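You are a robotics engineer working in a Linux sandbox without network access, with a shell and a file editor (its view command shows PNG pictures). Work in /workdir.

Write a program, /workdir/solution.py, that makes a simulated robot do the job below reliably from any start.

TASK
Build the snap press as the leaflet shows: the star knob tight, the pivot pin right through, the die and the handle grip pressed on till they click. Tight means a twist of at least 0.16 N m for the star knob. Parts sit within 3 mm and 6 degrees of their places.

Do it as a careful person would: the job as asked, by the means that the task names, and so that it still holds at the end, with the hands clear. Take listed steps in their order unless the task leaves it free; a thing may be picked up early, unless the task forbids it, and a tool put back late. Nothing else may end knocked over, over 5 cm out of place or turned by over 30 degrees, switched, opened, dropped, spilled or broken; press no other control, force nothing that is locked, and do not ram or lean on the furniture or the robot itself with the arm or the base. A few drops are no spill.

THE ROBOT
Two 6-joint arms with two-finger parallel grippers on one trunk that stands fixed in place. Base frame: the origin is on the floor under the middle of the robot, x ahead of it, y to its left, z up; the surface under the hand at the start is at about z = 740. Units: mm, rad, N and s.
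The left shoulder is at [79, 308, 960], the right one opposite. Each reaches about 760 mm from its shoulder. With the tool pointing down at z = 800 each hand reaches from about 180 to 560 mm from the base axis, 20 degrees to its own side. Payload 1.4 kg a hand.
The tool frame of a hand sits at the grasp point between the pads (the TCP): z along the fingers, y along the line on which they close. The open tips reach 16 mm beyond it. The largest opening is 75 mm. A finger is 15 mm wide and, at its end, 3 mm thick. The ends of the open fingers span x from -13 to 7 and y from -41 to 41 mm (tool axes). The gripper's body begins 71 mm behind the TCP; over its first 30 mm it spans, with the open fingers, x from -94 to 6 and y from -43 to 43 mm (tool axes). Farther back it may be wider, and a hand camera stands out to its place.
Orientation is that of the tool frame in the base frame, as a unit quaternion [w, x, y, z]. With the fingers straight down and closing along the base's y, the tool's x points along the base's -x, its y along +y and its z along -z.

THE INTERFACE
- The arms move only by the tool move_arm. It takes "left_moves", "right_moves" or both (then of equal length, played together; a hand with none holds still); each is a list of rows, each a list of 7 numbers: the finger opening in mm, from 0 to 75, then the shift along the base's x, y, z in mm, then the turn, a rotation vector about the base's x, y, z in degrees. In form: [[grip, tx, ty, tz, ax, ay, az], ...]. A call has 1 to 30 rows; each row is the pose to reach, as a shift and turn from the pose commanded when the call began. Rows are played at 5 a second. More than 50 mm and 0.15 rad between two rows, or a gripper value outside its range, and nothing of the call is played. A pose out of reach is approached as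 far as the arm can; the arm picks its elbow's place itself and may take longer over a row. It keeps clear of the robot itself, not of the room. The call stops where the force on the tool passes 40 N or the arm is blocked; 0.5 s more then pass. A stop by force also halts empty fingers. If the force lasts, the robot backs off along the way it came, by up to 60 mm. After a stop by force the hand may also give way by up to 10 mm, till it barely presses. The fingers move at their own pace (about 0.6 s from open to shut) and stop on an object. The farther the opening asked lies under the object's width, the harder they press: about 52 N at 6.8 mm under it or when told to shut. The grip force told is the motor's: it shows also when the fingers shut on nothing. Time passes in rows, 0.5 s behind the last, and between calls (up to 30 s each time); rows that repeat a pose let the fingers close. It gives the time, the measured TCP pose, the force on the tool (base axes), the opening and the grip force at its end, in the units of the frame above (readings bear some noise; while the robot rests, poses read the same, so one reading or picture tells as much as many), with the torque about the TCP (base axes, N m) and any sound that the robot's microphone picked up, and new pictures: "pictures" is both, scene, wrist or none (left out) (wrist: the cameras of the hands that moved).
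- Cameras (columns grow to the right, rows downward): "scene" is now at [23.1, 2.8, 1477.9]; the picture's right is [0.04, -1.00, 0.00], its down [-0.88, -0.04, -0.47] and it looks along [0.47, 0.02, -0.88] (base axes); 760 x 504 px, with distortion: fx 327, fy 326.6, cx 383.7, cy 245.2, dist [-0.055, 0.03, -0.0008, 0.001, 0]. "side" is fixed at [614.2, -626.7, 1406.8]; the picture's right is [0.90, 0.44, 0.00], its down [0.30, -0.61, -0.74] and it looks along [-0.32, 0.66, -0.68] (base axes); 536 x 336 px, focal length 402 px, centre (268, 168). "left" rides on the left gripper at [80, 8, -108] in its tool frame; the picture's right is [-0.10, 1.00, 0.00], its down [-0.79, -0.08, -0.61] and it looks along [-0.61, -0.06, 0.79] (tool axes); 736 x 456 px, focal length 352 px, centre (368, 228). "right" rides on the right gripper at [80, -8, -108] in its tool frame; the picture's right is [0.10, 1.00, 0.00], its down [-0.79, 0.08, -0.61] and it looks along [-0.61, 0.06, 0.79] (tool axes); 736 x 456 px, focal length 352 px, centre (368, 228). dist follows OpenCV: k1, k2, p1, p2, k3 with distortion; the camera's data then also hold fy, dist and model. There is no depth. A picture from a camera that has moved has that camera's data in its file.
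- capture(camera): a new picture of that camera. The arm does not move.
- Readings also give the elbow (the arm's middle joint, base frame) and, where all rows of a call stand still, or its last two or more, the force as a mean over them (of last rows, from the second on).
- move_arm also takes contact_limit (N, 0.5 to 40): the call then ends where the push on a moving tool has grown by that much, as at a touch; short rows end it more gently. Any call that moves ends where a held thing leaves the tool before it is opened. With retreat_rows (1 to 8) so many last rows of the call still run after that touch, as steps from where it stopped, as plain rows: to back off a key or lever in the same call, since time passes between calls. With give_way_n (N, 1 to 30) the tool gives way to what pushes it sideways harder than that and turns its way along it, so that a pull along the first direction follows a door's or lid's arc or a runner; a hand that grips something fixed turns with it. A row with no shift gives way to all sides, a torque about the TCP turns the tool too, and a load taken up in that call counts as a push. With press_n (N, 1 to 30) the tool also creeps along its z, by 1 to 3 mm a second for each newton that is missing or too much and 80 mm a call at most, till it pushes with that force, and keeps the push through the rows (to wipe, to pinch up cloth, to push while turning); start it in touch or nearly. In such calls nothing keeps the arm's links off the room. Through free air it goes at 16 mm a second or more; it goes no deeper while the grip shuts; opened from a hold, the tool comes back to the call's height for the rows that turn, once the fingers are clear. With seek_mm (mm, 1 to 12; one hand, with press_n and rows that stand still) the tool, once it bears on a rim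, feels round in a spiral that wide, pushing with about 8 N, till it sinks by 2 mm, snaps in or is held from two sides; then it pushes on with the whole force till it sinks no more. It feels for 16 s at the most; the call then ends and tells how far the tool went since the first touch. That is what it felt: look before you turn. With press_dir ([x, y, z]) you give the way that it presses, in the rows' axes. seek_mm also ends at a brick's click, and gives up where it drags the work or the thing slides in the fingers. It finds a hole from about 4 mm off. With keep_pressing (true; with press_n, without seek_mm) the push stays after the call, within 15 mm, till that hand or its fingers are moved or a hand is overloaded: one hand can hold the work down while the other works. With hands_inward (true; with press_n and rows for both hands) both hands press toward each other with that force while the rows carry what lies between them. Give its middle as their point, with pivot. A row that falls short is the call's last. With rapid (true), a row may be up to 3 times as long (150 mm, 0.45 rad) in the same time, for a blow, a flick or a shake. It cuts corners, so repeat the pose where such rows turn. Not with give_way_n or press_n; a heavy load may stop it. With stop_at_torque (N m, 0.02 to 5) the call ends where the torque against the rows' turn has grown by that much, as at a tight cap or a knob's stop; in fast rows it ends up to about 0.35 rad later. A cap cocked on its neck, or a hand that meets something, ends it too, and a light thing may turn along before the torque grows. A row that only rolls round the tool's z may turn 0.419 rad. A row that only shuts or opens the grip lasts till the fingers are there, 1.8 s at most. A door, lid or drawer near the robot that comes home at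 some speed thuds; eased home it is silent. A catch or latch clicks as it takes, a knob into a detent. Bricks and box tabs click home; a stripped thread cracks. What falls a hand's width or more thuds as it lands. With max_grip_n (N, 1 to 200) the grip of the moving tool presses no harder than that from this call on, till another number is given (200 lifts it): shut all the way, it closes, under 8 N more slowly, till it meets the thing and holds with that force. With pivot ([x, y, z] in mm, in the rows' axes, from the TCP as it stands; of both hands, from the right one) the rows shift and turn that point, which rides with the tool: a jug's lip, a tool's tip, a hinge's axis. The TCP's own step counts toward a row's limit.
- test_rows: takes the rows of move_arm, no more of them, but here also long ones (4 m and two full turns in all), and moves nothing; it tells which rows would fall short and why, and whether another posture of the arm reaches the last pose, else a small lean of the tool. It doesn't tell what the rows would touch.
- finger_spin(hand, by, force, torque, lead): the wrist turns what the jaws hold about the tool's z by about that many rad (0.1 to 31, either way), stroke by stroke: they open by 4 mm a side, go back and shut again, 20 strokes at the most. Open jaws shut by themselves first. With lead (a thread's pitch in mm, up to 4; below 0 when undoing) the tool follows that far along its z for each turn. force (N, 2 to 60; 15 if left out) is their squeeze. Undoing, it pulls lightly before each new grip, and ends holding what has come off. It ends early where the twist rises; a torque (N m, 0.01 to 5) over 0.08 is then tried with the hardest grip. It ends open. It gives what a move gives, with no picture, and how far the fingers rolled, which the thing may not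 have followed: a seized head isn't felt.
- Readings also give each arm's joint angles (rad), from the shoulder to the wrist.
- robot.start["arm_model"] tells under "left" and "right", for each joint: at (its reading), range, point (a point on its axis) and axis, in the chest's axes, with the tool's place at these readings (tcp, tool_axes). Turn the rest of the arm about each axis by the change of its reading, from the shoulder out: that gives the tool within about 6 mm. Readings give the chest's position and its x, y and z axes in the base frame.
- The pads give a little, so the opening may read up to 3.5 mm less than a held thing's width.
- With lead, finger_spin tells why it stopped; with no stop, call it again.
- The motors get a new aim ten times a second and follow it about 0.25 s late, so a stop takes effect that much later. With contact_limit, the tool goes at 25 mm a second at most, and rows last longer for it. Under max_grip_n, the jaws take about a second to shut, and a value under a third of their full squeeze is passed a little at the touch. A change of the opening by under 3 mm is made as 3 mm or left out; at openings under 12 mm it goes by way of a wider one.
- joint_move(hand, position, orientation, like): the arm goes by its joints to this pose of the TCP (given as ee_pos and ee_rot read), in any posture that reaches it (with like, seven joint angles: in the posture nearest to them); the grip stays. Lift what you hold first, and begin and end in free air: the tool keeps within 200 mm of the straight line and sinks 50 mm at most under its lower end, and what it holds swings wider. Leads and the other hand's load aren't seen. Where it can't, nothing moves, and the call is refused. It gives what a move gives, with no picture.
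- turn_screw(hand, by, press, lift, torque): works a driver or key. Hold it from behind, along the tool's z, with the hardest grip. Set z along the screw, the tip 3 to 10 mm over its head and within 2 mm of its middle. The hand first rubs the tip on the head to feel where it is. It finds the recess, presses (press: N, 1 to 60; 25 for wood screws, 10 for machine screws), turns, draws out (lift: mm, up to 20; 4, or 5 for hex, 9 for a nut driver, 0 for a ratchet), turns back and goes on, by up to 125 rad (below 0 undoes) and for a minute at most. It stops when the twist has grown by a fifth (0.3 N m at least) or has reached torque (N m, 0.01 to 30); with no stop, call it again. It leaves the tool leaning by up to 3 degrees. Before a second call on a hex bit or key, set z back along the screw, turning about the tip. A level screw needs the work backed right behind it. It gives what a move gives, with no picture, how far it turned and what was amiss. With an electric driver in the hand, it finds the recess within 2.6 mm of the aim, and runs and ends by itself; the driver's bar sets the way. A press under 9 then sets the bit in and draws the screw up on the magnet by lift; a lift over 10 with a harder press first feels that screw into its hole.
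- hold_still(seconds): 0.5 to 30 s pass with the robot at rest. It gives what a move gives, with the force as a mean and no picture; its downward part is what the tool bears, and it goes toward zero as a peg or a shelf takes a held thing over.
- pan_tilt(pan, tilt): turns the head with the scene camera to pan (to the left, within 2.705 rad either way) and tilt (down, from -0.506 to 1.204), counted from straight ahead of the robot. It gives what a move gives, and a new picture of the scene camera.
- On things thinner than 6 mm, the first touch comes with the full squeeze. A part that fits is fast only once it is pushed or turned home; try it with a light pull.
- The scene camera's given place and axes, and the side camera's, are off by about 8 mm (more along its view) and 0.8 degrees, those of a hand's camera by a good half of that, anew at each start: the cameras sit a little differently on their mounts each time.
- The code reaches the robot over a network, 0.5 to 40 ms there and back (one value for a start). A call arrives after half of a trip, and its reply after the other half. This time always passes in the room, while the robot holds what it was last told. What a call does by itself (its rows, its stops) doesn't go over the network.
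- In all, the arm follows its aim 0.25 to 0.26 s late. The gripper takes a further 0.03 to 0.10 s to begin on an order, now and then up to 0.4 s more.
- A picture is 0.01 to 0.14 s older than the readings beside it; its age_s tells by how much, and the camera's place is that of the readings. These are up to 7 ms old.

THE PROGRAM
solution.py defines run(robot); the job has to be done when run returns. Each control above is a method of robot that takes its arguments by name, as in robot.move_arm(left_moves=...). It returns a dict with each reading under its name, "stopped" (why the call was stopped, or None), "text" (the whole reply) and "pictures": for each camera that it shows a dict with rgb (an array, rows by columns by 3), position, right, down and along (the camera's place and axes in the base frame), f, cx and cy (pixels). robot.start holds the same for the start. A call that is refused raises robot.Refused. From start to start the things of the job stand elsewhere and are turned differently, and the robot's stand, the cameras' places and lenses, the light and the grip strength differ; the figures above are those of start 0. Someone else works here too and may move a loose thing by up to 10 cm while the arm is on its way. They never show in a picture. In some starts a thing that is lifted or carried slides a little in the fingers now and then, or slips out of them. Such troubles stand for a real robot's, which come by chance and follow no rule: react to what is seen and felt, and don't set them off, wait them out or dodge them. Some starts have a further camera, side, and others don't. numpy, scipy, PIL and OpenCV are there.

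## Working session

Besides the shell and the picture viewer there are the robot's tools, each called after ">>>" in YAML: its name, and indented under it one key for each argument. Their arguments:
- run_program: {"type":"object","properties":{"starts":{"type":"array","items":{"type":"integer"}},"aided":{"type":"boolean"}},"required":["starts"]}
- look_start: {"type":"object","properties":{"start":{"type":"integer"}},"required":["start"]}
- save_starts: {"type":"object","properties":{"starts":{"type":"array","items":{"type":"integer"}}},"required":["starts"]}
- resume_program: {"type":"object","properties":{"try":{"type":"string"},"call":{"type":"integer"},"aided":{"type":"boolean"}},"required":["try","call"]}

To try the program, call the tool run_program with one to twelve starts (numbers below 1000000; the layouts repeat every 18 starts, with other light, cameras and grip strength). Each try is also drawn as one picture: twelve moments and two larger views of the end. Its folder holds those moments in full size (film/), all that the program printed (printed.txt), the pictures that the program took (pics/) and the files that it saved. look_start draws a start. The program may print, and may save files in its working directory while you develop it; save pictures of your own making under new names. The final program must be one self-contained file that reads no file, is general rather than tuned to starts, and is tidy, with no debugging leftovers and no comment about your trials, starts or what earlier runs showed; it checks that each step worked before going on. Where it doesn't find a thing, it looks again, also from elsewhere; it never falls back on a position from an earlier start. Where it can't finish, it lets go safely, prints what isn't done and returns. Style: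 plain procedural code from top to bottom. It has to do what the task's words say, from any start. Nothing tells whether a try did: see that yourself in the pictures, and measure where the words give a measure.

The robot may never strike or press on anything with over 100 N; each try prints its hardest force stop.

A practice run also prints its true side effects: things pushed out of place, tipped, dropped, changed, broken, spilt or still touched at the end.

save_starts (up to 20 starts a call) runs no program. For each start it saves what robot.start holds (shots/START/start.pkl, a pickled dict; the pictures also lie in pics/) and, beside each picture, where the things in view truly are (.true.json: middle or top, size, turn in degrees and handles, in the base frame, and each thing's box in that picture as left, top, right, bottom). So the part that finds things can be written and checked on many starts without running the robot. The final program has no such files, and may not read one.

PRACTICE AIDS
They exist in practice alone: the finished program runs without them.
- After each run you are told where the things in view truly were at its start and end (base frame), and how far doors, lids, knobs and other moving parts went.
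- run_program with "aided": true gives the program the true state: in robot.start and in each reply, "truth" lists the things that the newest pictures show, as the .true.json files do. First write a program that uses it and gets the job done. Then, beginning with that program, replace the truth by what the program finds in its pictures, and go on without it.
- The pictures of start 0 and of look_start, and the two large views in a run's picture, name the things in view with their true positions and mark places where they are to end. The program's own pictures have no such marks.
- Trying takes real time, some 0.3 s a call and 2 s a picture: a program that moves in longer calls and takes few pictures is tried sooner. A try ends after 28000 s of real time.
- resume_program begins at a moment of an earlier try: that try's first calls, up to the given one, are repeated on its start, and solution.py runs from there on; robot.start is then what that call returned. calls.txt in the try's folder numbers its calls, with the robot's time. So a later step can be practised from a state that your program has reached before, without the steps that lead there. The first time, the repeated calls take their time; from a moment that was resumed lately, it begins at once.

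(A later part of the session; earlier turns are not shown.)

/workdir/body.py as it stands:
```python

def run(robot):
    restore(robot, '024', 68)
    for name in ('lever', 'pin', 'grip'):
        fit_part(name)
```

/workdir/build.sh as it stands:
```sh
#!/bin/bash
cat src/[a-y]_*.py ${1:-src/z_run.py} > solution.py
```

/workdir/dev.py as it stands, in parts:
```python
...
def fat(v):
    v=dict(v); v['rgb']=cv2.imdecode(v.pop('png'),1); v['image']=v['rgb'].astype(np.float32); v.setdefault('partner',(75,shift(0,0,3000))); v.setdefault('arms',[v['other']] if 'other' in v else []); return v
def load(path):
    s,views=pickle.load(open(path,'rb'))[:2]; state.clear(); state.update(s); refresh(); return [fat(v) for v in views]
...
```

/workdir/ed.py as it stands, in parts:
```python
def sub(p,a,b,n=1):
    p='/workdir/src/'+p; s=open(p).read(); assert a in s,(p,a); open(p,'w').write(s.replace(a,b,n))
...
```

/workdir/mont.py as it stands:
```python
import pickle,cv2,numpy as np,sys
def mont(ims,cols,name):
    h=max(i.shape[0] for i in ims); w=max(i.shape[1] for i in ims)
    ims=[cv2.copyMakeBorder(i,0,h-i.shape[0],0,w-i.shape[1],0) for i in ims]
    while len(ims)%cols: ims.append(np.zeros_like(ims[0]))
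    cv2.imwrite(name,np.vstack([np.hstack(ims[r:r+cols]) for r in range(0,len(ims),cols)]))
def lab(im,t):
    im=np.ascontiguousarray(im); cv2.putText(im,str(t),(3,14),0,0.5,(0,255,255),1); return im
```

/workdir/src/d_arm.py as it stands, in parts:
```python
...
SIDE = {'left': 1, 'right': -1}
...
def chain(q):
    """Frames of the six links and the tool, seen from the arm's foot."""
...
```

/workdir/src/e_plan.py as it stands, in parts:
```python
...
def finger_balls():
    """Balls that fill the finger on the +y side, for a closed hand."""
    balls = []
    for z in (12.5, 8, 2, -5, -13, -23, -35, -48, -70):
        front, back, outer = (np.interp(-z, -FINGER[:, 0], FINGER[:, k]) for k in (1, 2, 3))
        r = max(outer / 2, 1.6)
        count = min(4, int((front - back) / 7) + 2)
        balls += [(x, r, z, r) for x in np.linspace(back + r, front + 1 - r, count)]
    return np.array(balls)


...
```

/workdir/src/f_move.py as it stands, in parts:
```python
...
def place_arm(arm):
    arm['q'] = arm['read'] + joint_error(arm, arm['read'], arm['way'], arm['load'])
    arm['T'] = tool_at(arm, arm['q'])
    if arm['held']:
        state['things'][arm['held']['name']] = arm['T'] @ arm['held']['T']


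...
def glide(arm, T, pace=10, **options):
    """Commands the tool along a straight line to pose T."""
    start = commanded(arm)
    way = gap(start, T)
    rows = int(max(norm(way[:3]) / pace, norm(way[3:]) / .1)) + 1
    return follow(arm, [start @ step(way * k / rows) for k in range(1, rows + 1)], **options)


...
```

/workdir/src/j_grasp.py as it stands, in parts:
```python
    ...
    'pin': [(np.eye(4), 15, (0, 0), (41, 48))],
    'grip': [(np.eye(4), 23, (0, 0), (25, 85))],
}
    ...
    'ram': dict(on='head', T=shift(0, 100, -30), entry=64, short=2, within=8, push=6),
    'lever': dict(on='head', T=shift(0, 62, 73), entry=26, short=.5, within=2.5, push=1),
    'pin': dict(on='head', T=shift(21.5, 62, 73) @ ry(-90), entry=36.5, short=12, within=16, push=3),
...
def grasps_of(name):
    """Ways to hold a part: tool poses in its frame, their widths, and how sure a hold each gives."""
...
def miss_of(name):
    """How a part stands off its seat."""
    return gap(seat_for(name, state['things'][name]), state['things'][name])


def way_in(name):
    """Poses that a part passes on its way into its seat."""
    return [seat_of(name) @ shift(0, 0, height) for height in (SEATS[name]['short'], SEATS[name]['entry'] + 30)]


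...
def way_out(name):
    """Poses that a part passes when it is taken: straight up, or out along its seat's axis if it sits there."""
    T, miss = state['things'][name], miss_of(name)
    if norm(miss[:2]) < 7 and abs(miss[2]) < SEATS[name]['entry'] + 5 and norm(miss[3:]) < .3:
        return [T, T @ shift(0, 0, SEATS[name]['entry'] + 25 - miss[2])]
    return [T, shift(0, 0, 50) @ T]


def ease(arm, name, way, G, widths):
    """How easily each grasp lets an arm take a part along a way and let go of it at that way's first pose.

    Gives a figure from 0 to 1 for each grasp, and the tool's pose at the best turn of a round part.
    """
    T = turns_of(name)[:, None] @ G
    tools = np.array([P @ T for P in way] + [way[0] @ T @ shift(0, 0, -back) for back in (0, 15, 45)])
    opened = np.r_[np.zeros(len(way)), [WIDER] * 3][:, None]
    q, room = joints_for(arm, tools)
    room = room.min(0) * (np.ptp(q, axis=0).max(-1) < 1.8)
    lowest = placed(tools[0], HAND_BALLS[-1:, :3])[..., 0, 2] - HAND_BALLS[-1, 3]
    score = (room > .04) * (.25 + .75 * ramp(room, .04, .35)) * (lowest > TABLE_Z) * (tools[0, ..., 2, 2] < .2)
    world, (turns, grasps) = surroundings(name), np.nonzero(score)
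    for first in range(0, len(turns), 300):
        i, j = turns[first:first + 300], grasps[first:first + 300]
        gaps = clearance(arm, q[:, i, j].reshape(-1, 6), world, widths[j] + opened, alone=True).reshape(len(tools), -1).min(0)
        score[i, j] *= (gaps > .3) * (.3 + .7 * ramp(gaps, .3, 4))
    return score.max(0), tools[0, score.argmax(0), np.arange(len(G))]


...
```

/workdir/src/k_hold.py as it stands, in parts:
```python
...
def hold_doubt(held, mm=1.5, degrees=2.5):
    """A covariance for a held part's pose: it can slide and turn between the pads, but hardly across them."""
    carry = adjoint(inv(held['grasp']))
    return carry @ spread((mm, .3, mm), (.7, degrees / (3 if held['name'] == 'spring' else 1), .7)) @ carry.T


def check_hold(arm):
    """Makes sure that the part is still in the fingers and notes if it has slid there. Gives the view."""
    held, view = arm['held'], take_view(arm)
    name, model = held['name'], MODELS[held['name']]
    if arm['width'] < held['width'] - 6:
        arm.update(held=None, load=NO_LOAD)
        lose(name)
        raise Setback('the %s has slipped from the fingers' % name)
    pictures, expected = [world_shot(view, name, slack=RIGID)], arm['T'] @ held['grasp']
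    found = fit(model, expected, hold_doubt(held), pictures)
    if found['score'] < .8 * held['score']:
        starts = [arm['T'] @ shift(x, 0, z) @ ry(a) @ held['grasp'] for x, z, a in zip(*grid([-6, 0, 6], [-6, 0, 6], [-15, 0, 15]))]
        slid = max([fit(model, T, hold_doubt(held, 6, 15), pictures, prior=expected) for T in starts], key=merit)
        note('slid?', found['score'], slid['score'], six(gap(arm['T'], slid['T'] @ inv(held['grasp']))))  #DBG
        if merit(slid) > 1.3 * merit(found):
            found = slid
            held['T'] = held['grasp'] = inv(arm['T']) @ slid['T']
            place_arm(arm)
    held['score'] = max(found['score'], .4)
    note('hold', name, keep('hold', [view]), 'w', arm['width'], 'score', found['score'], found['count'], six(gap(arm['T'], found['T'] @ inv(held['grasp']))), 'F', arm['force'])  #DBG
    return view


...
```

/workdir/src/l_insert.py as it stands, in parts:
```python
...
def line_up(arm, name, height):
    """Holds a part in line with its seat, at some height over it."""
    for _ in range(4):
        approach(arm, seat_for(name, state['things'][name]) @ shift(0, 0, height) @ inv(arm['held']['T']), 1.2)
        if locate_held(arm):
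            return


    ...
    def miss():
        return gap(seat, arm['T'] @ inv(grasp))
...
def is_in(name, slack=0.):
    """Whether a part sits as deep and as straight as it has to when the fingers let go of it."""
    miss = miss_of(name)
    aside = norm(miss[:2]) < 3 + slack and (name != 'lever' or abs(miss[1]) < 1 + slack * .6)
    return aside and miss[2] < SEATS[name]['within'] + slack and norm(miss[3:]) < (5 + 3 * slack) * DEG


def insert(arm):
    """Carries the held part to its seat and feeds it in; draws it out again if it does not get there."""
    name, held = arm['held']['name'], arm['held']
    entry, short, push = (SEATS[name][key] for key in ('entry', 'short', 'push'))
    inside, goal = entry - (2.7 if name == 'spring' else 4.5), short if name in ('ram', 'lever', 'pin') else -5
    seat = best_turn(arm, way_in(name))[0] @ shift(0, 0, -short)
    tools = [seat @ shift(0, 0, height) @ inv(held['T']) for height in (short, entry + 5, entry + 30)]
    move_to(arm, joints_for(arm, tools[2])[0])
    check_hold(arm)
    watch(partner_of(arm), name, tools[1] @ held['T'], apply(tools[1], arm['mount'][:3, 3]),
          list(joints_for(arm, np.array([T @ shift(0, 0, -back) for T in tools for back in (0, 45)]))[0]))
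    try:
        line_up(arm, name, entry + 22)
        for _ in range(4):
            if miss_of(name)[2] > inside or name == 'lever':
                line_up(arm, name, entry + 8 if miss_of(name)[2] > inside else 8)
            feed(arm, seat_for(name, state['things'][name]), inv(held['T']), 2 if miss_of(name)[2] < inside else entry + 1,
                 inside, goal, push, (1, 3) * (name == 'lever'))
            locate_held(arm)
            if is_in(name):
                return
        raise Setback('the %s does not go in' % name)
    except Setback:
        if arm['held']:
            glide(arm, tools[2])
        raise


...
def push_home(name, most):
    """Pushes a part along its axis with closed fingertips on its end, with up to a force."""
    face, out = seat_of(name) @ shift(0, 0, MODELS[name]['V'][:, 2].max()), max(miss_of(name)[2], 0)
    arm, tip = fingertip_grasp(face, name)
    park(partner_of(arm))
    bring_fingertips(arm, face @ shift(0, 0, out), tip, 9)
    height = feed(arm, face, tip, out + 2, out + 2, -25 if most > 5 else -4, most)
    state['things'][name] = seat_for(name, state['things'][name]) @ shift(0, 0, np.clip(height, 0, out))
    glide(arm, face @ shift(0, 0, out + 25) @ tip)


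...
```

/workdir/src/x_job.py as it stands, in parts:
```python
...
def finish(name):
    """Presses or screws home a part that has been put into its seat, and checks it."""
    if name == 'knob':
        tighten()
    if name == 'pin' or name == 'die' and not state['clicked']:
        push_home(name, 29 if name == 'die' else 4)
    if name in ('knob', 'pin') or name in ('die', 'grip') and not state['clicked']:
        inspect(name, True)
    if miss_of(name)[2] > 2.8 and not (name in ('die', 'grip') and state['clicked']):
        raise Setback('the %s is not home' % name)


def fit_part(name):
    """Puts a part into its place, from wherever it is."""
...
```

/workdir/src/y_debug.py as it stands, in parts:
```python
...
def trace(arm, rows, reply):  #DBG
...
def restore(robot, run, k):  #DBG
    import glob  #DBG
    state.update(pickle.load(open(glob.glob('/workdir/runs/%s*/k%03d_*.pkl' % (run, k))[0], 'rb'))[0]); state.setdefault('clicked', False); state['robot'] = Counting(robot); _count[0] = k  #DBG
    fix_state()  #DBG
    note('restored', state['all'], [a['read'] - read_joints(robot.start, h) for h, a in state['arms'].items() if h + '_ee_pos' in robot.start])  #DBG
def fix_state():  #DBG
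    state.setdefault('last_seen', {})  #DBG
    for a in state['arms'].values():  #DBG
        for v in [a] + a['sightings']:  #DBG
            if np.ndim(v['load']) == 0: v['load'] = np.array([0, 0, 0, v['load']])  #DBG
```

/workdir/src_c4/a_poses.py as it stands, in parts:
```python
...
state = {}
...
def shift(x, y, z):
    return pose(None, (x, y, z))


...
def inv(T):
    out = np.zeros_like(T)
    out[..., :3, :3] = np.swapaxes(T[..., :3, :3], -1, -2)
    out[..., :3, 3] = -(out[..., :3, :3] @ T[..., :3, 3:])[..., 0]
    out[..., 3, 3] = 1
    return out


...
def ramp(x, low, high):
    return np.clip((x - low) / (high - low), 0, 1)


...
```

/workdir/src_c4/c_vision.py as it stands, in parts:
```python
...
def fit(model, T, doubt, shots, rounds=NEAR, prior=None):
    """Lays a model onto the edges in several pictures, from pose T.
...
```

```bash
cd /workdir; cat ed.py n.sh; cat dev.py | head -80; ./n.sh 025 | cut -c1-170 | head -60
```

```text
def sub(p,a,b,n=1):
    p='/workdir/src/'+p; s=open(p).read(); assert a in s,(p,a); open(p,'w').write(s.replace(a,b,n))
def between(p,a,b,new):
    p='/workdir/src/'+p; s=open(p).read(); i=s.index(a); j=s.index(b,i+1) if b else len(s); open(p,'w').write(s[:i]+new+s[j:])
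#!/bin/bash
# n.sh RUN [extra grep -v patterns]: the notes of a run, without the survey's
d=$(ls -d runs/${1}* | head -1); shift
grep -v -e '\] sight' -e '  try' -e cradle -e misfit -e '\] mount' -e '\] press' -e '\] leaflet' "$@" $d/notes.txt | sed 's/  */ /g; s/\[ /[/g; s/ \]/]/g' | cut -c1-200
import glob
for f in sorted(glob.glob('/workdir/src/[a-y]_*.py')): exec(compile(open(f).read(),f,'exec'))
from mont import mont,lab
def note(*a): print(*[round(float(x),2) if isinstance(x,(float,np.floating)) else x for x in a])
def fat(v):
    v=dict(v); v['rgb']=cv2.imdecode(v.pop('png'),1); v['image']=v['rgb'].astype(np.float32); v.setdefault('partner',(75,shift(0,0,3000))); v.setdefault('arms',[v['other']] if 'other' in v else []); return v
def load(path):
    s,views=pickle.load(open(path,'rb'))[:2]; state.clear(); state.update(s); refresh(); return [fat(v) for v in views]
def draw(view,items,k=2,box=None,occ=(),pad=20,spacing=3,flip=None):
    """items: (model, T in camera frame)"""
    im=cv2.resize(view['rgb'][:,:,::-1],None,fx=k,fy=k,interpolation=cv2.INTER_CUBIC); allp=[]
    for i,(m,T) in enumerate(items):
        o=outline(view,m,T,[x for j,x in enumerate(items) if j!=i]+list(occ),spacing)
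        for p,inn in zip(o['uv'],o['faint']):
            cv2.circle(im,tuple(np.round(((p+.5)*k-.5)*8).astype(int)),6,(0,255,255) if inn else (255,0,255),-1,cv2.LINE_AA,3)
        if i==0 or box=='all': allp.append(o['uv'])
    if box in('auto','all'):
        P=np.vstack(allp)
        if len(P)==0: return im[:50,:50]
        a=np.maximum(P.min(0)-pad,0)*k; b=(P.max(0)+pad)*k; im=im[int(a[1]):int(b[1]),int(a[0]):int(b[0])]
    elif box: im=im[int(box[1]*k):int(box[3]*k),int(box[0]*k):int(box[2]*k)]
    if flip if flip is not None else 'hand' in view: im=im[::-1,::-1]
    return np.ascontiguousarray(im)
def sized(im,w,h):
    k=min(h/im.shape[0],w/im.shape[1]); return cv2.resize(im,None,fx=k,fy=k,interpolation=cv2.INTER_AREA if k<1 else cv2.INTER_CUBIC)

import json
LONG={'head':'press head','spring':'return spring','ram':'press ram','lever':'press lever','pin':'pivot pin','die':'lower die','knob':'star knob','grip':'handle grip'}
def truth(start):
    T={}
    for f in glob.glob(f'/workdir/shots/{start%18}/pics/*.true.json'):
        for t in json.load(open(f))['things']: T[t['name']]=t
    o=np.array(T['snap press work board']['centre'])+[50,0,0]; o[2]=749
    return {k:(np.array(T[n]['centre'])-o,T[n]['tilt'],T[n]['yaw']) for k,n in LONG.items()}

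def refresh():
    state['fixtures']={'table':(block(-2000,2000,-2000,2000,-60,TABLE_Z),np.eye(4))}
def load_state(r):
    state.clear(); state.update(pickle.load(open(f'/workdir/states/{r}.pkl','rb'))); refresh()
[584 0] restored 693 [array([-0., -0., 0., 0., -0., 0.]), array([-0., 0., 0., -0., -0., -0.])]
[584 1] plan lever left direct score 0.56 start 1.0 goal 1.0 sure 0.56 w 10.9 lean 62.95 best [1. 1.] [1. 1.]
[587 2] last look lever k069@697 0.63 56 [-0.57 0.41 0.01]
[599 2] at grasp [0. 1.1 0.9 -0.3 -0.1 0.1] [-0.1 -0.8 2.1] 10.2
[600 2] hold lever k070@711 w 10.2 score 0.71 27 [1.8 -0. 0.5 -0.1 0.5 -0.1] F [-1.8 3.5 -1.9]
[601 2] hold lever k071@713 w 10.2 score 0.6 27 [1.7 -0. 0.6 -0.1 -0.1 -0.] F [1.3 -0.3 -2.3]
[603 3] watch [-97.22 -10.91 133.64] own [-7.6 231.25 19.27] 1376
[604 3] hold lever k072@718 w 10.2 score 0.61 27 [1.7 -0. 0.6 -0. -0.1 0.] F [1.2 -0.6 -2.7]
[604 3] anchor left 0.41 110 [-0. 0.4 -0.4 0. 0.2 -0.2]
[604 3] anchor right 0.0 0 [0. 0. 0. 0. 0. 0.]
[604 4] anchor left 0.25 82 [-0.4 -0.3 -0.1 0.1 -0.3 0.]
[604 4] anchor right 0.72 64 [0. 0.2 0.2 -0. 0. -0.1]
[604 4] measure lever k073@719 0.78 [27, 175] [0.73 0.8] by [1.6 0.6 -1.7 0.7 -0.7 0.6] seat [1.2 0.4 46.2 0.7 -0.4 0.4]
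[605 4] hold lever k074@721 w 10.2 score 0.6 28 [1.7 -0. 0.6 0. 0. 0.1] F [-0.1 0.1 -1.2]
[605 4] anchor left 0.4 110 [-0.8 -0.5 -0.4 0. 0.2 -0.3]
[605 4] anchor right 0.0 0 [0. 0. 0. 0. 0. 0.]
[605 4] anchor left 0.26 81 [-0.5 -0.4 -0.2 0.1 -0.3 0.]
[605 4] anchor right 0.71 64 [0. 0.2 0.4 -0. 0. -0.1]
[605 4] measure lever k075@722 0.78 [27, 170] [0.74 0.81] by [0.9 1.3 -0.1 0. 0.1 0.2] seat [0.5 0.9 47.2 0.2 -0.2 0.1]
[605 4] hold lever k076@723 w 10.2 score 0.61 27 [1.7 -0.1 0.6 -0. 0. 0.] F [-0.1 0.1 -1.2]
[605 4] anchor left 0.4 110 [-0.8 -0.5 -0.4 0. 0.2 -0.3]
[605 4] anchor right 0.0 0 [0. 0. 0. 0. 0. 0.]
[605 4] anchor left 0.25 80 [-0.5 -0.3 -0.2 0.1 -0.3 0.]
[605 4] anchor right 0.73 69 [0. 0.2 0.3 -0. 0. -0.1]
[605 4] measure lever k077@724 0.78 [27, 169] [0.73 0.81] by [-0.1 -0. 0.1 -0.1 -0. -0.] seat [0.5 0.9 47.3 0.1 -0.3 0.]
[607 4] hold lever k078@727 w 10.2 score 0.63 27 [1.7 -0.1 0.7 -0. 0. 0.] F [0.1 -0.2 -1.5]
[607 4] anchor left 0.39 109 [-0.9 -0.7 -0.2 0. 0.2 -0.3]
[607 4] anchor right 0.0 0 [0. 0. 0. 0. 0. 0.]
[607 4] anchor left 0.28 67 [-0.5 -0.4 -0.2 0.1 -0.2 -0.]
[607 4] anchor right 0.71 57 [-0. 0.2 0.3 -0. 0. -0.1]
[607 4] measure lever k079@728 0.73 [26, 164] [0.72 0.75] by [-0.1 0.2 -0.1 0. 0.1 -0.1] seat [0.1 1. 34.7 -0. 0. 0.]
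[607 4] feed [0.1 1. 34.7 -0. 0. 0.] trails 3.14 f -2.4 F [0.1 -0.2 -1.5] w 10.2 19
[608 4] feed [-0.2 0.8 31.6 -0. 0.1 0.] trails -1.51 f -0.8 F [-0.3 0.9 -1.4] w 10.2 19
[609 4] feed [0.1 0.2 30.4 -0. 0. -0.] trails -0.25 f -0.8 F [0.5 -0.3 0.2] w 10.2 19
[610 4] feed [0.2 0.2 26.4 -0. 0.2 0.1] trails -0.25 f -1.38 F [-0. 0.9 -1.] w 10.2 19
[611 4] feed [0.3 0.7 24.2 0. 0.1 0.1] trails -0.25 f -1.27 F [1.1 -0.7 0.5] w 10.2 19
[612 4] feed [0.3 0.1 21.7 -0.1 0.1 0.1] trails -0.25 f -1.26 F [-0.9 1.1 -0.4] w 10.2 19
[613 4] feed [0.2 0.8 18.7 0. 0.1 0.1] trails -0.25 f -1.47 F [2.11 -0.7 -2.49] w 10.2 19
[614 4] feed [-0.1 0.2 14.4 0. 0.2 0.1] trails -0.25 f -1.19 F [0.5 -0.3 -0.9] w 10.2 19
[615 4] feed [-0.4 -0.3 8.6 0. 0.2 0.1] trails -0.25 f -1.5 F [2.3 0. -1.7] w 10.2 19
[616 4] feed [0.1 -0.1 4.1 0. 0.2 0.1] trails -0.25 f -1.28 F [0. 0.4 -0.6] w 10.2 19
[617 4] feed [0.4 -0.3 1.4 0.1 0.1 0.1] trails -0.25 f -1.4 F [-2.5 0.29 -0.11] w 10.2 19
[618 4] feed [0.6 -0.4 -0.3 -0. 0.1 0.1] trails -0.25 f -1.08 F [2. -0.2 -0.7] w 10.2 19
[620 4] eased [0.7 -0.3 -0.3 -0. 0. 0.1] [0.1 -0. -1.2]
[620 5] slid? 0.43 0.62 [2.7 0.1 -1. 0.1 0.2 0.1]
[620 5] hold lever k080@742 w 10.2 score 0.62 25 [0. 0. -0. -0. 0. 0.] F [0.1 -0. -1.2]
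[620 5] anchor left 0.41 139 [-0.1 1.3 0.6 -0. -0. -0.3]
[620 5] anchor right 0.0 0 [0. 0. 0. 0. 0. 0.]
[620 5] anchor left 0.49 58 [-0.3 -0.9 -0.6 0.1 -0.2 0.]
[620 5] anchor right 0.77 85 [-0.1 0.4 0.5 0. -0. -0.1]
[620 5] measure lever k081@743 0.68 [27, 120] [0.69 0.71] by [1.1 -1.7 -1.6 0.6 -0.1 0.3] seat [0.3 -1.3 -1.1 0.1 0.4 -0.1]
[623 5] hold lever k082@747 w 10.2 score 0.6 23 [0.3 0. -0.3 -0. 0.7 -0.1] F [-1. 0.8 -0.3]
[623 5] anchor left 0.41 133 [1. 0.9 1.5 -0.1 -0.2 -0.4]
[623 5] anchor right 0.0 0 [0. 0. 0. 0. 0. 0.]
[623 5] anchor left 0.47 57 [-0.3 -1.5 -1.8 0.5 -0.3 0.1]
[623 5] anchor right 0.64 76 [0.1 0.4 0.4 0. -0. -0.1]
[623 5] measure lever k083@748 0.71 [24, 107] [0.72 0.73] by [0.1 -0.1 -0.9 0.1 0.3 0.3] seat [-0.6 0.3 7.6 0.1 0.5 0.2]
[623 5] feed [-0.6 0.3 7.6 0.1 0.5 0.2] trails -3.19 f -2.4 F [-1. 0.8 -0.31] w 10.2 19
[624 5] feed [0.6 -0.8 9.4 -0.2 -0.2 0.1] trails -3.19 f 0.33 F [0.5 0.1 -1.2] w 10.2 19
[625 5] feed [-1.2 1.8 -1.8 0.7 1.3 0.5] trails -3.19 f -2.16 F [0.1 -0.2 0.6] w 10.2 19
```

```bash
cd /workdir; cat > tr.py <<'E'
import sys
exec(open('dev.py').read())
d=glob.glob('runs/%s*'%sys.argv[1])[0]; a,b=int(sys.argv[2]),int(sys.argv[3])
f=open(d+'/trace.pkl','rb')
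while 1:
    try: c,h,aim,read,F,M,w,gf,t=pickle.load(f)
    except EOFError: break
    if a<=c<=b:
        A=shift(60,300*SIDE[h],960)@chain(aim)[6]; R=shift(60,300*SIDE[h],960)@chain(read)[6]
        print(c,h[0],'t',t,'aim',A[:3,3].round(1),'read-aim',(R[:3,3]-A[:3,3]).round(1),'dq',((read-aim)*1000).round(0),'F',np.array(F),'w',w)
E
python3 tr.py 025 612 630; ./n.sh 025 -e anchor -e '\] hold'| cut -c1-150 | sed -n 27,50p
```

```text
612 l t 945.6 aim [492.1  92.  949.3] read-aim [ -5.3   3.2 -16.5] dq [-2. 14.  3. 42. 12.  1.] F [-0.9  1.1 -0.4] w 10.2
613 l t 946.3 aim [492.   91.9 946.9] read-aim [ -5.1   4.4 -16.9] dq [ 1. 14.  4. 44. 12.  1.] F [ 2.1 -0.7 -2.5] w 10.2
614 l t 947.1 aim [492.1  91.4 941.8] read-aim [ -5.9   3.6 -16.2] dq [-2. 11.  3. 48. 13.  1.] F [ 0.5 -0.3 -0.9] w 10.2
615 l t 947.8 aim [492.1  91.2 936.5] read-aim [ -6.1   3.1 -16.7] dq [-3. 13.  3. 46. 13.  1.] F [ 2.3  0.  -1.7] w 10.2
616 l t 948.5 aim [492.1  91.3 931.5] read-aim [ -5.7   3.5 -16.2] dq [-2. 12.  1. 50. 13.  1.] F [ 0.   0.4 -0.6] w 10.2
617 l t 949.2 aim [492.2  91.3 928.9] read-aim [ -5.6   3.  -16.4] dq [-4. 14.  1. 46. 16.  1.] F [-2.5  0.3 -0.1] w 10.2
618 l t 950.0 aim [492.2  91.5 926.3] read-aim [ -5.2   3.  -15.6] dq [-3. 12. -2. 51. 14.  0.] F [ 2.  -0.2 -0.7] w 10.2
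619 l t 950.7 aim [492.2  91.5 927.1] read-aim [ -5.1   3.1 -16.4] dq [-3. 15. -0. 45. 14.  0.] F [-0.1 -0.2 -0.7] w 10.2
620 l t 951.4 aim [492.2  91.5 927.2] read-aim [ -5.1   3.1 -16.4] dq [-3. 15. -0. 45. 14.  0.] F [ 0.1  0.  -1.2] w 10.2
621 l t 952.6 aim [491.6  92.9 936.3] read-aim [ -5.6   3.1 -21. ] dq [-3. 26.  9. 26. 14.  2.] F [-0.3 -0.5 -1.7] w 10.2
622 l t 953.4 aim [492.2  93.3 940. ] read-aim [ -6.1   3.8 -22.9] dq [-2. 28. 11. 27. 15.  3.] F [-0.1  0.1 -3.1] w 10.2
623 l t 954.3 aim [492.8  93.  942.2] read-aim [ -6.1   4.5 -22. ] dq [ 1. 24.  9. 35. 11.  1.] F [-1.   0.8 -0.3] w 10.2
624 l t 955.2 aim [492.9  92.8 937.1] read-aim [ -5.    3.3 -15.4] dq [-1. 13.  3. 39. 10.  0.] F [ 0.5  0.1 -1.2] w 10.2
625 l t 955.9 aim [487.3  96.7 920.9] read-aim [-2.   2.  -9.3] dq [-1. 12. -4. 26.  9.  1.] F [ 0.1 -0.2  0.6] w 10.2
626 l t 956.6 aim [492.9  92.8 932. ] read-aim [ -5.8   2.9 -17.3] dq [-2. 15.  2. 47. 11. -2.] F [-1.3  0.4 -1.4] w 10.2
627 l t 957.4 aim [492.9  92.8 934.2] read-aim [ -6.5   3.2 -20.5] dq [-2. 21.  5. 41. 10.  0.] F [ 1.1 -0.1 -1.9] w 10.2
628 l t 958.3 aim [492.8  93.  940.2] read-aim [ -6.7   3.4 -22.4] dq [-2. 25. 10. 33. 11.  3.] F [ 2.7 -0.9 -2.8] w 10.2
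629 l t 959.0 aim [493.   92.5 941.9] read-aim [ -7.2   4.3 -22.9] dq [-1. 23. 14. 31. 13.  6.] F [ 0.3  0.3 -2.8] w 10.2
630 l t 959.8 aim [493.4  91.7 942.6] read-aim [ -7.6   4.9 -23.1] dq [-1. 21. 15. 35. 14. -0.] F [ 0.3 -0.2 -2.5] w 10.2
[624 5] feed [0.6 -0.8 9.4 -0.2 -0.2 0.1] trails -3.19 f 0.33 F [0.5 0.1 -1.2] w 10.2 19
[625 5] feed [-1.2 1.8 -1.8 0.7 1.3 0.5] trails -3.19 f -2.16 F [0.1 -0.2 0.6] w 10.2 19
[627 5] eased [-0.7 -0.6 1.4 0. 0.4 0.1] [1.1 -0.1 -1.9]
[627 5] measure lever k085@754 0.63 [24, 114] [0.64 0.64] by [0.8 0.5 1.5 -0.4 -0.1 -0.] seat [-0. -0.1 2.8 -0.4 0.3 0.]
[630 6] measure lever k087@759 0.68 [26, 118] [0.67 0.71] by [-0.2 0.4 -0.5 0.2 -0.2 0.] seat [-0.7 1.2 6.6 0.5 -0.3 -0.]
[630 6] feed [-0.7 1.2 6.6 0.5 -0.3 -0.] trails -4.54 f -2.4 F [0.31 -0.21 -2.5] w 10.2 19
[631 6] feed [0.5 -0.3 6.9 0.1 -0.7 -0.] trails -4.54 f -0.31 F [-0.1 0. 0.7] w 10.2 19
[632 6] feed [-0.4 0.5 -0.6 0.3 -0.1 0.1] trails -4.54 f -1.29 F [1.1 0.6 0.1] w 10.2 19
[634 6] eased [-0.1 -0.6 1.6 0. -0.6 -0.3] [-2.7 0.98 -2.41]
[634 6] measure lever k089@765 0.54 [23, 117] [0.69 0.52] by [0.1 -0.8 0.1 -0.1 0.1 0.2] seat [-0.1 -1.3 1.8 -0.1 -0.5 -0.1]
[636 6] measure lever k091@769 0.69 [25, 115] [0.69 0.71] by [-0.8 -0.2 0.1 0.1 -0. -0.5] seat [-1. 0. 6.7 0.2 0.1 -0.5]
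[636 6] feed [-1. 0. 6.7 0.2 0.1 -0.5] trails -5.09 f -2.4 F [-0.39 -0.42 -3.7] w 10.2 19
[637 6] feed [-0.5 -1.1 7.3 0. -0.2 -0.6] trails -5.09 f -0.17 F [-0.11 0.8 1.1] w 10.2 19
[638 6] feed [-1.4 1.2 -0.1 0.1 0.5 -0.4] trails -5.09 f -1.12 F [0.2 -0.3 0.] w 10.2 19
[640 6] eased [-1.2 -0.1 2.7 -0.2 -0. -0.7] [-0.4 0.49 -1.7]
[640 6] measure lever k093@775 0.57 [27, 112] [0.69 0.56] by [0.7 0.1 0.3 -0.2 0.1 0.5] seat [-0.6 -0. 3.1 -0.4 -0. -0.2]
```

```bash
cd /workdir; cat > e.py <<'E'
from ed import *
sub('l_insert.py',"""            if miss_of(name)[2] > inside or name == 'lever':
                line_up(arm, name, entry + 8 if miss_of(name)[2] > inside else 8)
""","""            if miss_of(name)[2] > inside or name == 'lever':
                line_up(arm, name, entry + 8 if miss_of(name)[2] > inside else 16)
""")
sub('l_insert.py',"abs(miss[1]) < 1 + slack * .6","abs(miss[1]) < 1.3 + slack * .4")
sub('k_hold.py',"""    found = fit(model, expected, hold_doubt(held), pictures)
""","""    found = max([fit(model, T, hold_doubt(held), pictures, prior=expected) for T in (expected, state['things'][name])], key=merit)
""")
sub('j_grasp.py',"entry=26, short=.5, within=2.5","entry=26, short=.5, within=3")
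E
python3 e.py; ./build.sh body.py
```

```text
(no output)
```

>>> resume_program:
  try: "024_start22"
  call: 693

```text
start 22: the program crashed; ended at 1058 s after 143 calls; force stops 0; side effects: none; picture: runs/026_start22/film.png
truly, at the start (base frame, mm): press head middle [572.0, -143.0, 792.0], turned -99.0 degrees; return spring middle [303.0, 2.0, 759.0], turned -112.0 degrees; press ram middle [519.0, 298.0, 794.0], turned -19.0 degrees; press lever middle [430.0, -237.0, 769.0], turned 71.0 degrees; pivot pin middle [350.0, -280.0, 767.0], turned -90.0 degrees; lower die middle [362.0, 314.0, 761.0], turned -107.0 degrees; star knob middle [381.0, -223.0, 760.0], turned -46.0 degrees; handle grip middle [435.0, 220.0, 766.0], turned 177.0 degrees; snap press work board middle [435.0, 0.0, 759.0], turned -90.0 degrees; snap press base middle [485.0, 3.0, 814.0], turned -90.0 degrees
truly, at the end (base frame, mm): press head middle [485.0, -10.0, 877.0], turned -90.0 degrees; return spring middle [485.0, 40.0, 874.0], turned -70.0 degrees; press ram middle [485.0, 40.0, 850.0], turned -48.0 degrees; press lever middle [486.0, 55.0, 906.0], turned 88.0 degrees; pivot pin middle [481.0, 3.0, 906.0], turned -90.0 degrees; lower die middle [485.0, 41.0, 779.0], turned -147.0 degrees; star knob middle [485.0, -59.0, 875.0], turned -4.0 degrees; handle grip middle [435.0, 220.0, 766.0], turned 177.0 degrees; snap press work board middle [435.0, 0.0, 759.0], turned -90.0 degrees; snap press base middle [485.0, 3.0, 814.0], turned -90.0 degrees; folded orange pouch middle [460.0, 565.0, 749.0], turned -96.0 degrees; folded green pouch middle [560.0, 600.0, 749.0], turned -86.0 degrees; snap press leaflet middle [760.0, -74.0, 873.0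], turned -87.0 degrees
truly, parts that move: pink mailer right inner wall turns from 90 (shut) to 0 (open) degrees: 0 at the start, 0 to 0 on the way, 0 at the end; pink mailer right front ear turns from 90 (shut) to 0 (open) degrees: -0 at the start, -0 to -0 on the way, -0 at the end; pink mailer right wall top turns from 90 (shut) to 0 (open) degrees: 0 at the start, 0 to 0 on the way, 0 at the end
Traceback (most recent call last):
  File "solution.py", line 2284, in run
    fit_part(name)
    ~~~~~~~~^^^^^^
  File "solution.py", line 2221, in fit_part
    arm = fetch(name)
  File "solution.py", line 2182, in fetch
    pick(arm, name, G, width, T)
    ~~~~^^^^^^^^^^^^^^^^^^^^^^^^
  File "solution.py", line 1781, in pick
    raise Setback('the fingers missed the ' + name)
<run_path>.Setback: the fingers missed the grip
```

```bash
cd /workdir; ./n.sh 026 -e anchor -e '\] hold'| cut -c1-170 | sed -n '18,200p'
```

```text
[624 4] feed [0.6 -0.6 5.1 -0.1 -0.4 0.] trails -0.98 f -0.69 F [0.8 -0.5 0.3] w 10.2 19
[625 4] feed [-0.1 -0.2 2.4 -0.1 -0.4 0.] trails -0.98 f -0.78 F [0. 0.39 -1.8] w 10.2 19
[626 4] feed [0.5 -0.7 -0.8 -0.1 -0.4 -0.] trails -0.98 f -1.05 F [0.1 -0.1 -1.3] w 10.2 19
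[628 4] eased [0.5 -0.7 -0.7 -0.1 -0.4 -0.] [0.4 -0. -1.]
[628 5] measure lever k079@749 0.67 [27, 111] [0.68 0.7] by [0.1 -0.1 -0.1 -0. 0.1 -0.1] seat [0.4 -0.7 -0.7 -0.1 -0.3 -0.]
[631 5] measure lever k080@754 0.65 [48, 136] [0.6 0.69] by [-0.1 -0.3 0.5 -0.4 0.6 0.2] seat [0.5 -0.8 -0.4 -0.6 0.1 -0.1]
[631 5] DONE lever k081@754 [0.5 -0.8 -0.4 -0.6 0.1 -0.1] False
[631 6] plan pin right direct score 0.45 start 0.9 goal 1.0 sure 0.5 w 15.0 lean 14.99 best [0.13 1.] [1. 1.]
[634 6] last look pin k082@758 0.69 47 [0.33 -0.14 0.14]
[641 6] at grasp [1. -0.3 0.2 0. 0.1 -0.] [-1.8 -0.3 1.] 14.4
[645 8] watch [-69.81 125.78 11.16] own [-151.51 -87.25 43.54] 1247
[649 8] measure pin k086@778 0.52 [35, 62] [0.6 0.5] by [0.3 1.1 -0.4 0.3 0. 0.] seat [2.3 -0.9 58.1 0.8 0.1 -0.]
[650 8] measure pin k088@781 0.4 [37, 71] [0.54 0.36] by [0.2 -0. 0.2 -0.2 -0.1 -0.] seat [0. -0.6 45.7 -0. -0.1 0.]
[650 8] feed [0.5 -0.3 45.7 0. -0.1 0.] trails 7.11 f -2.4 F [-0.16 -0.71 1.8] w 14.4 19
[651 8] feed [0.4 0.4 42.6 -0. -0.1 -0.] trails 2.51 f -0.8 F [0.02 -0.59 1.] w 14.4 19
[652 8] feed [-0. -0.1 40.5 -0.1 -0.1 0.1] trails 2.91 f -0.8 F [-0.27 -0.3 1.7] w 14.4 19
[653 8] feed [0.1 -0.3 36.5 -0.1 -0.3 0.1] trails 2.91 f -1.4 F [1.57 0.48 1.69] w 14.4 19
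[654 8] feed [-0.1 -0.2 34.6 -0.1 -0.3 0.1] trails 2.91 f -1.15 F [-0.07 0.04 2.1] w 14.4 19
[655 8] feed [0.3 0.4 31.9 -0.2 -0.1 -0.2] trails 2.91 f -1.24 F [-0.01 -0.46 2.2] w 14.4 19
[656 8] feed [-0. -0.1 26.2 -0.2 -0.1 -0.1] trails 2.91 f -1.49 F [0.49 -0.97 0.99] w 14.4 19
[657 8] feed [-0.3 -0.4 21.5 -0.2 -0.1 -0.2] trails 2.91 f -1.38 F [0.26 0.77 4.8] w 14.4 19
[658 8] feed [0.7 0.2 16.5 -0.3 -0. -0.3] trails 2.91 f -1.39 F [1.07 -1.43 4.89] w 14.4 19
[659 8] feed [0.5 -0.1 11.5 -0.3 -0.1 -0.2] trails 2.91 f -1.39 F [0.83 -0.6 2.39] w 14.4 19
[661 8] eased [0.7 0.1 11.5 -0.2 -0.1 -0.2] [0.2 -0.46 1.1]
[661 8] measure pin k090@794 0.34 [18, 36] [0.59 0.26] by [-0.6 -0.8 -0.1 -0.6 0.7 0.1] seat [-0.5 -0.3 11.6 0.2 1. -0.]
[664 9] measure pin k091@799 0.51 [51, 29] [0.46 0.68] by [1. 0.6 0.4 2.5 -1.8 0.] seat [0.3 -0.7 11.4 -0.4 -1.9 -0.]
[664 9] fingertip left 1.0 3.87
[669 9] feed [-1. 0.4 21. -0. 0.1 -0.1] trails 6.44 f -2.4 F [1.1 2.39 0.52] w 0.0 19
[670 9] feed [0.4 -0.3 17.7 0. 0. 0.1] trails 1.61 f -0.8 F [0.4 0.09 0.6] w 0.0 19
[671 9] feed [-0. 0. 16. 0. -0. 0.] trails 2.42 f -0.8 F [0.4 0.29 0.8] w 0.0 19
[672 9] feed [0.4 -1. 13.3 -0.2 -0.1 0.1] trails 2.42 f -0.88 F [-1. -2.7 -0.32] w 0.0 19
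[673 9] feed [0.3 0.5 9.1 -0.5 -0.1 -0.1] trails 2.42 f -0.55 F [-0.6 1.39 1.31] w 0.0 19
[674 9] feed [1.2 0.3 3.6 -0.1 -0.2 0.1] trails 2.42 f -0.75 F [0.9 1.29 0.61] w 0.0 19
[675 9] feed [1. -0.2 0.9 -0.2 -0.2 0.1] trails 2.42 f 0.15 F [2.71 3.26 5.52] w 0.0 19
[676 9] feed [1.2 -0.1 0.6 -0.2 -0.2 -0.2] trails 2.42 f 2.05 F [2.01 0.85 6.6] w 0.0 19
[677 9] feed [1.2 0.2 -0.1 -0.1 -0.5 -0.5] trails 2.42 f 3.74 F [0.21 1.53 8.71] w 0.0 19
[678 9] feed [1.2 0.3 -0.4 -0.1 -0.5 -0.5] trails 2.42 f 5.62 F [1.31 0.22 10.4] w 0.0 19
[680 9] eased [1.2 0.4 0.3 0.3 -0.5 -0.1] [-0.1 -0.82 2.09]
[683 10] watch [-124.38 -51.15 60.56] own False 1785
[685 10] watch [-30.29 -167.43 -10.24] own [-125.97 -52.49 59.76] 243
[685 11] measure pin k092@825 0.48 [49, 44] [0.42 0.6] by [0.3 -0.5 1. -0.4 -0.3 -0.5] seat [-0.7 -0.1 0.7 -0.3 0.5 0.]
[685 11] DONE pin k093@825 [-0.3 -0.7 0.7 -0.6 0. -0.] False
[685 12] plan grip left direct score 0.14 start 0.39 goal 0.88 sure 0.42 w 23.0 lean 2.56 best [0.42 0.] [1. 1.]
[688 12] last look grip k094@829 0.59 116 [-0.01 -0.69 0.59]
[693 12] at grasp [0. 0.2 1. -0.1 0.3 -0.2] [-1.6 0.1 -0.2] 29.9
```

```bash
cd /workdir; cat vk.py; python3 vk.py 026 94 grip; ls runs/026_start22/ | head -50 | tr '\n' ' '
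```

```text
"""vk.py RUN k008,k009 [name] : draws kept views with the part's outline"""
from dev import *
import sys
d=sorted(glob.glob('runs/'+sys.argv[1]+'*'))[0]; ims=[]
plain='-p' in sys.argv; full='-f' in sys.argv
for k in sys.argv[2].split(','):
    f=glob.glob(f'{d}/k{int(k):03d}_*.pkl')[0]; data=pickle.load(open(f,'rb')); state.clear(); state.update(data[0])
    views=[fat(v) for v in data[1]]; name=sys.argv[3]
    T=data[3] if len(data)>3 else state['things'][name]
    for v in views:
        if '-1' in sys.argv and v is not views[0]: continue
        p=world_shot(v,name)
        if len(data)>3:
            import dev; dev.note=lambda *a:None
            p0=anchored(world_shot(v,'press',slack=camera_doubt(v)*2),MODELS['base'],np.eye(4)); p=world_shot(v,name,camera=inv(p0['look']))
        c=project(v,apply(p['look'],middle_of(name,T))); r=max(60,1.6*norm(MODELS[name]['V']-MODELS[name]['middle']).max()*v['f']/norm(apply(p['look'],middle_of(name,T))))
        box=None if full else (max(c[0]-r,0),max(c[1]-r,0),max(c[0]+r,60),max(c[1]+r,60))
        im=draw(v,[] if plain else [(MODELS[name],p['look']@T)],k=1 if full else 4,box=box,occ=p['others'])
        if im.size: ims.append(lab(im if full else sized(im,420,420),f'{k} {v["hand"]}'))
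mont(ims,2 if full else 4,'v/a.png')
calls.txt film film.png k069_look.pkl k070_hold.pkl k071_hold.pkl k072_hold.pkl k073_measure.pkl k074_hold.pkl k075_measure.pkl k076_hold.pkl k077_measure.pkl k078_hold.pkl k079_measure.pkl k080_measure.pkl k081_done.pkl k082_look.pkl k083_hold.pkl k084_hold.pkl k085_hold.pkl k086_measure.pkl k087_hold.pkl k088_measure.pkl k089_hold.pkl k090_measure.pkl k091_measure.pkl k092_measure.pkl k093_done.pkl k094_look.pkl notes.txt pics printed.txt solution.py trace.pkl 
```

View /workdir/v/a.png

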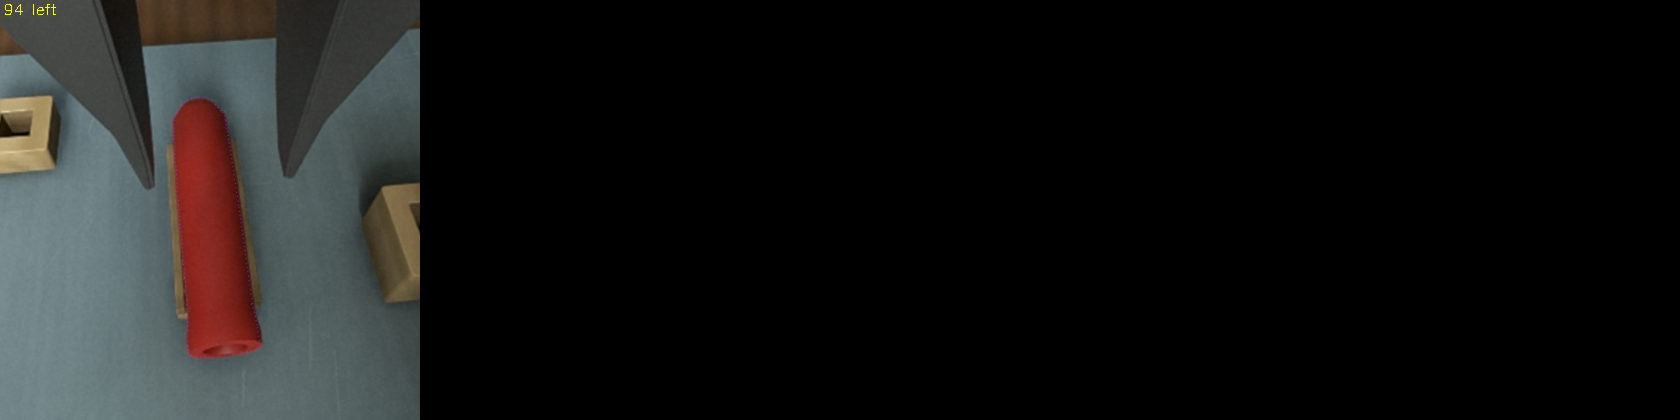

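```bash
cd /workdir; cat > e.py <<'E'
from ed import *
sub('j_grasp.py',"'grip': [(np.eye(4), 23, (0, 0), (25, 85))]","'grip': [(np.eye(4), 23, (0, 0), (4, 85)), (np.eye(4), 23, (0, 0), (85, 93))]")
sub('e_plan.py',"for z in (12.5, 8, 2,","for z in (13.2, 8, 2,")
sub('j_grasp.py',"score[i, j] *= (gaps > .3) * (.3 + .7 * ramp(gaps, .3, 4))","score[i, j] *= ramp(gaps, 0, 2) * (.5 + .5 * ramp(gaps, 2, 4))")
sub('x_job.py',"29 if name == 'die' else 4)","29 if name == 'die' else 2.9)")
sub('l_insert.py',"-25 if most > 5 else -4, most","-25 if most > 5 else -2.5, most")
E
python3 e.py; cat >> dev.py <<'E'
def load_k(run,k):
    f=glob.glob(f'/workdir/runs/{run}*/k{int(k):03d}_*.pkl')[0]; data=pickle.load(open(f,'rb')); state.clear(); state.update(data[0]); fix_state(); state.setdefault('clicked',False)
    return [[fat(v) for v in d] if isinstance(d,list) and d and isinstance(d[0],dict) and 'png' in d[0] else d for d in data[1:]]
E
cat > t22.py <<'E'
from dev import *
load_k('026',93)
G,w,sure=grasps_of('grip'); print(len(G))
for arm in state['arms'].values():
    s,T=ease(arm,'grip',way_out('grip'),G,w); g,T2=ease(arm,'grip',way_in('grip'),G,w)
    sc=s*g*sure
    for j in np.argsort(-sc)[:6]:
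        print(arm['hand'],'%.2f s %.2f g %.2f sure %.2f'%(sc[j],s[j],g[j],sure[j]),'tcp',G[j,:3,3].round(1),'dir',G[j,:3,2].round(2),'tool z',T[j,:3,3].round(1),T[j,:3,2].round(2),T2[j,:3,2].round(2))
E
python3 t22.py; cat t16.py
```

```text
402
left 0.43 s 0.66 g 1.00 sure 0.66 tcp [ 9.2  0.  94.5] dir [-0.87  0.   -0.5 ] tool z [-49.9 264.7  26.3] [ 0.   -0.51 -0.86] [ 0.75 -0.5  -0.44]
left 0.36 s 0.47 g 1.00 sure 0.75 tcp [ 9.   0.  93.6] dir [-0.82  0.   -0.58] tool z [-49.9 263.8  26.1] [ 0.   -0.58 -0.81] [ 0.71 -0.58 -0.41]
left 0.35 s 1.00 g 0.62 sure 0.57 tcp [1.7 0.  7.7] dir [-0.8  0.  -0.6] tool z [-50.1 177.9  19.4] [ 0.   -0.61 -0.8 ] [ 0.2  -0.61 -0.77]
left 0.32 s 1.00 g 0.67 sure 0.48 tcp [0.5 0.  6.1] dir [-0.88  0.   -0.47] tool z [-50.3 176.3  18.1] [ 0.23 -0.47 -0.85] [ 0.22 -0.47 -0.85]
left 0.31 s 0.97 g 1.00 sure 0.32 tcp [ 7.9  0.  99.2] dir [-0.88  0.   -0.47] tool z [-49.9 269.4  25. ] [ 0.   -0.47 -0.88] [ 0.76 -0.47 -0.44]
left 0.30 s 0.80 g 1.00 sure 0.38 tcp [-9.2  0.  94.1] dir [ 1.    0.   -0.01] tool z [-49.9 264.4  26.3] [ 0.   -0.02 -1.  ] [ 0.96 -0.01 -0.27]
right 0.02 s 0.08 g 0.68 sure 0.37 tcp [-8.1  0.   2.2] dir [0.94 0.   0.34] tool z [-54.2 172.4  24.6] [ 0.47  0.33 -0.82] [ 0.81  0.34 -0.48]
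right 0.00 s 0.00 g 1.00 sure 0.67 tcp [ 7.   0.  91.6] dir [-1.    0.    0.09] tool z [-42.9 261.7  17.2] [-1.    0.09 -0.  ] [ 1.    0.09 -0.01]
right 0.00 s 0.00 g 0.00 sure 0.74 tcp [-1.6  0.  94.9] dir [ 0.88  0.   -0.47] tool z [-51.5 265.1  17.1] [ 0.88 -0.47  0.01] [ 0.88 -0.47 -0.  ]
right 0.00 s 0.00 g 0.00 sure 0.93 tcp [-1.4  0.  86.1] dir [-0.41  0.    0.91] tool z [-51.3 256.2  17.2] [-0.4   0.92 -0.01] [-0.41  0.91 -0.  ]
right 0.00 s 0.00 g 0.00 sure 0.65 tcp [-4.1 -0.  93.7] dir [ 0.65  0.   -0.76] tool z [-54.  263.8  17.1] [ 0.64 -0.76  0.01] [ 0.65 -0.76 -0.  ]
right 0.00 s 0.00 g 0.00 sure 0.91 tcp [ 1.4  0.  92.5] dir [-0.59  0.   -0.81] tool z [-48.5 262.7  17.1] [-0.59 -0.81  0.  ] [-0.59 -0.81  0.01]
from dev import *
import dev,sys
np.set_printoptions(precision=2,suppress=True,linewidth=200)
t0=time.time()
for n in SEATS: G,w,s=grasps_of(n); print(n,len(G),np.unique(w,return_counts=True),s.max().round(2),round(time.time()-t0,1))
for r in sys.argv[1].split(','):
    load_state(r)
    print('layout',r,inv(state['site'])[:3,3].round())
    for name in (sys.argv[2].split(',') if len(sys.argv)>2 else SEATS):
        for other in list(SEATS)[:list(SEATS).index(name)]: state['things'][other]=seat_of(other)
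        for k in range(4):
            t0=time.time()
            try: arm,G,w,T,place=plan_carry(name)
            except Setback as e: print('   FAIL',e); break
            if time.time()-t0>6: print('   time',round(time.time()-t0))
            if place is None: break
            state['things'][name]=place
```

```bash
cd /workdir; cat > body.py <<'E'

def run(robot):
    restore(robot, '026', 93)
    for name in ('grip',):
        fit_part(name)
E
./build.sh body.py
```

```text
(no output)
```

>>> resume_program:
  try: "026_start22"
  call: 825

```text
start 22: the program crashed; ended at 1059 s after 14 calls; force stops 0; side effects: press grip is still touched; picture: runs/027_start22/film.png
truly, at the start (base frame, mm): press head middle [572.0, -143.0, 792.0], turned -99.0 degrees; return spring middle [303.0, 2.0, 759.0], turned -112.0 degrees; press ram middle [519.0, 298.0, 794.0], turned -19.0 degrees; press lever middle [430.0, -237.0, 769.0], turned 71.0 degrees; pivot pin middle [350.0, -280.0, 767.0], turned -90.0 degrees; lower die middle [362.0, 314.0, 761.0], turned -107.0 degrees; star knob middle [381.0, -223.0, 760.0], turned -46.0 degrees; handle grip middle [435.0, 220.0, 766.0], turned 177.0 degrees; snap press work board middle [435.0, 0.0, 759.0], turned -90.0 degrees; snap press base middle [485.0, 3.0, 814.0], turned -90.0 degrees
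truly, at the end (base frame, mm): press head middle [485.0, -10.0, 877.0], turned -90.0 degrees; return spring middle [485.0, 40.0, 874.0], turned -70.0 degrees; press ram middle [485.0, 40.0, 850.0], turned -48.0 degrees; press lever middle [486.0, 55.0, 906.0], turned 88.0 degrees; pivot pin middle [481.0, 3.0, 906.0], turned -90.0 degrees; lower die middle [485.0, 41.0, 779.0], turned -147.0 degrees; star knob middle [485.0, -59.0, 875.0], turned -4.0 degrees; handle grip middle [435.0, 220.0, 766.0], turned -20.0 degrees; snap press work board middle [435.0, 0.0, 759.0], turned -90.0 degrees; snap press base middle [485.0, 3.0, 814.0], turned -90.0 degrees; folded orange pouch middle [460.0, 565.0, 749.0], turned -96.0 degrees; folded green pouch middle [560.0, 600.0, 749.0], turned -86.0 degrees; pink mailer right inner wall middle [410.0, 707.0, 741.0], turned to 0.0 degrees (shut 90.0, open 0.0)
truly, parts that move: pink mailer right inner wall turns from 90 (shut) to 0 (open) degrees: 0 at the start, 0 to 0 on the way, 0 at the end; pink mailer right front ear turns from 90 (shut) to 0 (open) degrees: -0 at the start, -0 to -0 on the way, -0 at the end
Traceback (most recent call last):
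  File "solution.py", line 2284, in run
    fit_part(name)
    ~~~~~~~~^^^^^^
  File "solution.py", line 2221, in fit_part
    arm = fetch(name)
  File "solution.py", line 2182, in fetch
    pick(arm, name, G, width, T)
    ~~~~^^^^^^^^^^^^^^^^^^^^^^^^
  File "solution.py", line 1790, in pick
    glide(arm, way_out(name)[1] @ inv(grasp))
    ~~~~~^^^^^^^^^^^^^^^^^^^^^^^^^^^^^^^^^^^^
  File "solution.py", line 898, in glide
    return follow(arm, [start @ step(way * k / rows) for k in range(1, rows + 1)], **options)
  File "solution.py", line 889, in follow
    raise Setback('the %s arm does not reach far enough' % arm['hand'])
<run_path>.Setback: the left arm does not reach far enough
```

```bash
cd /workdir; cat > e.py <<'E'
from ed import *
sub('k_hold.py',"""    glide(arm, way_out(name)[1] @ inv(grasp))
""","""    place_arm(arm)
    glide(arm, way_out(name)[1] @ inv(grasp))
""")
E
python3 e.py; ./build.sh body.py
```

```text
(no output)
```

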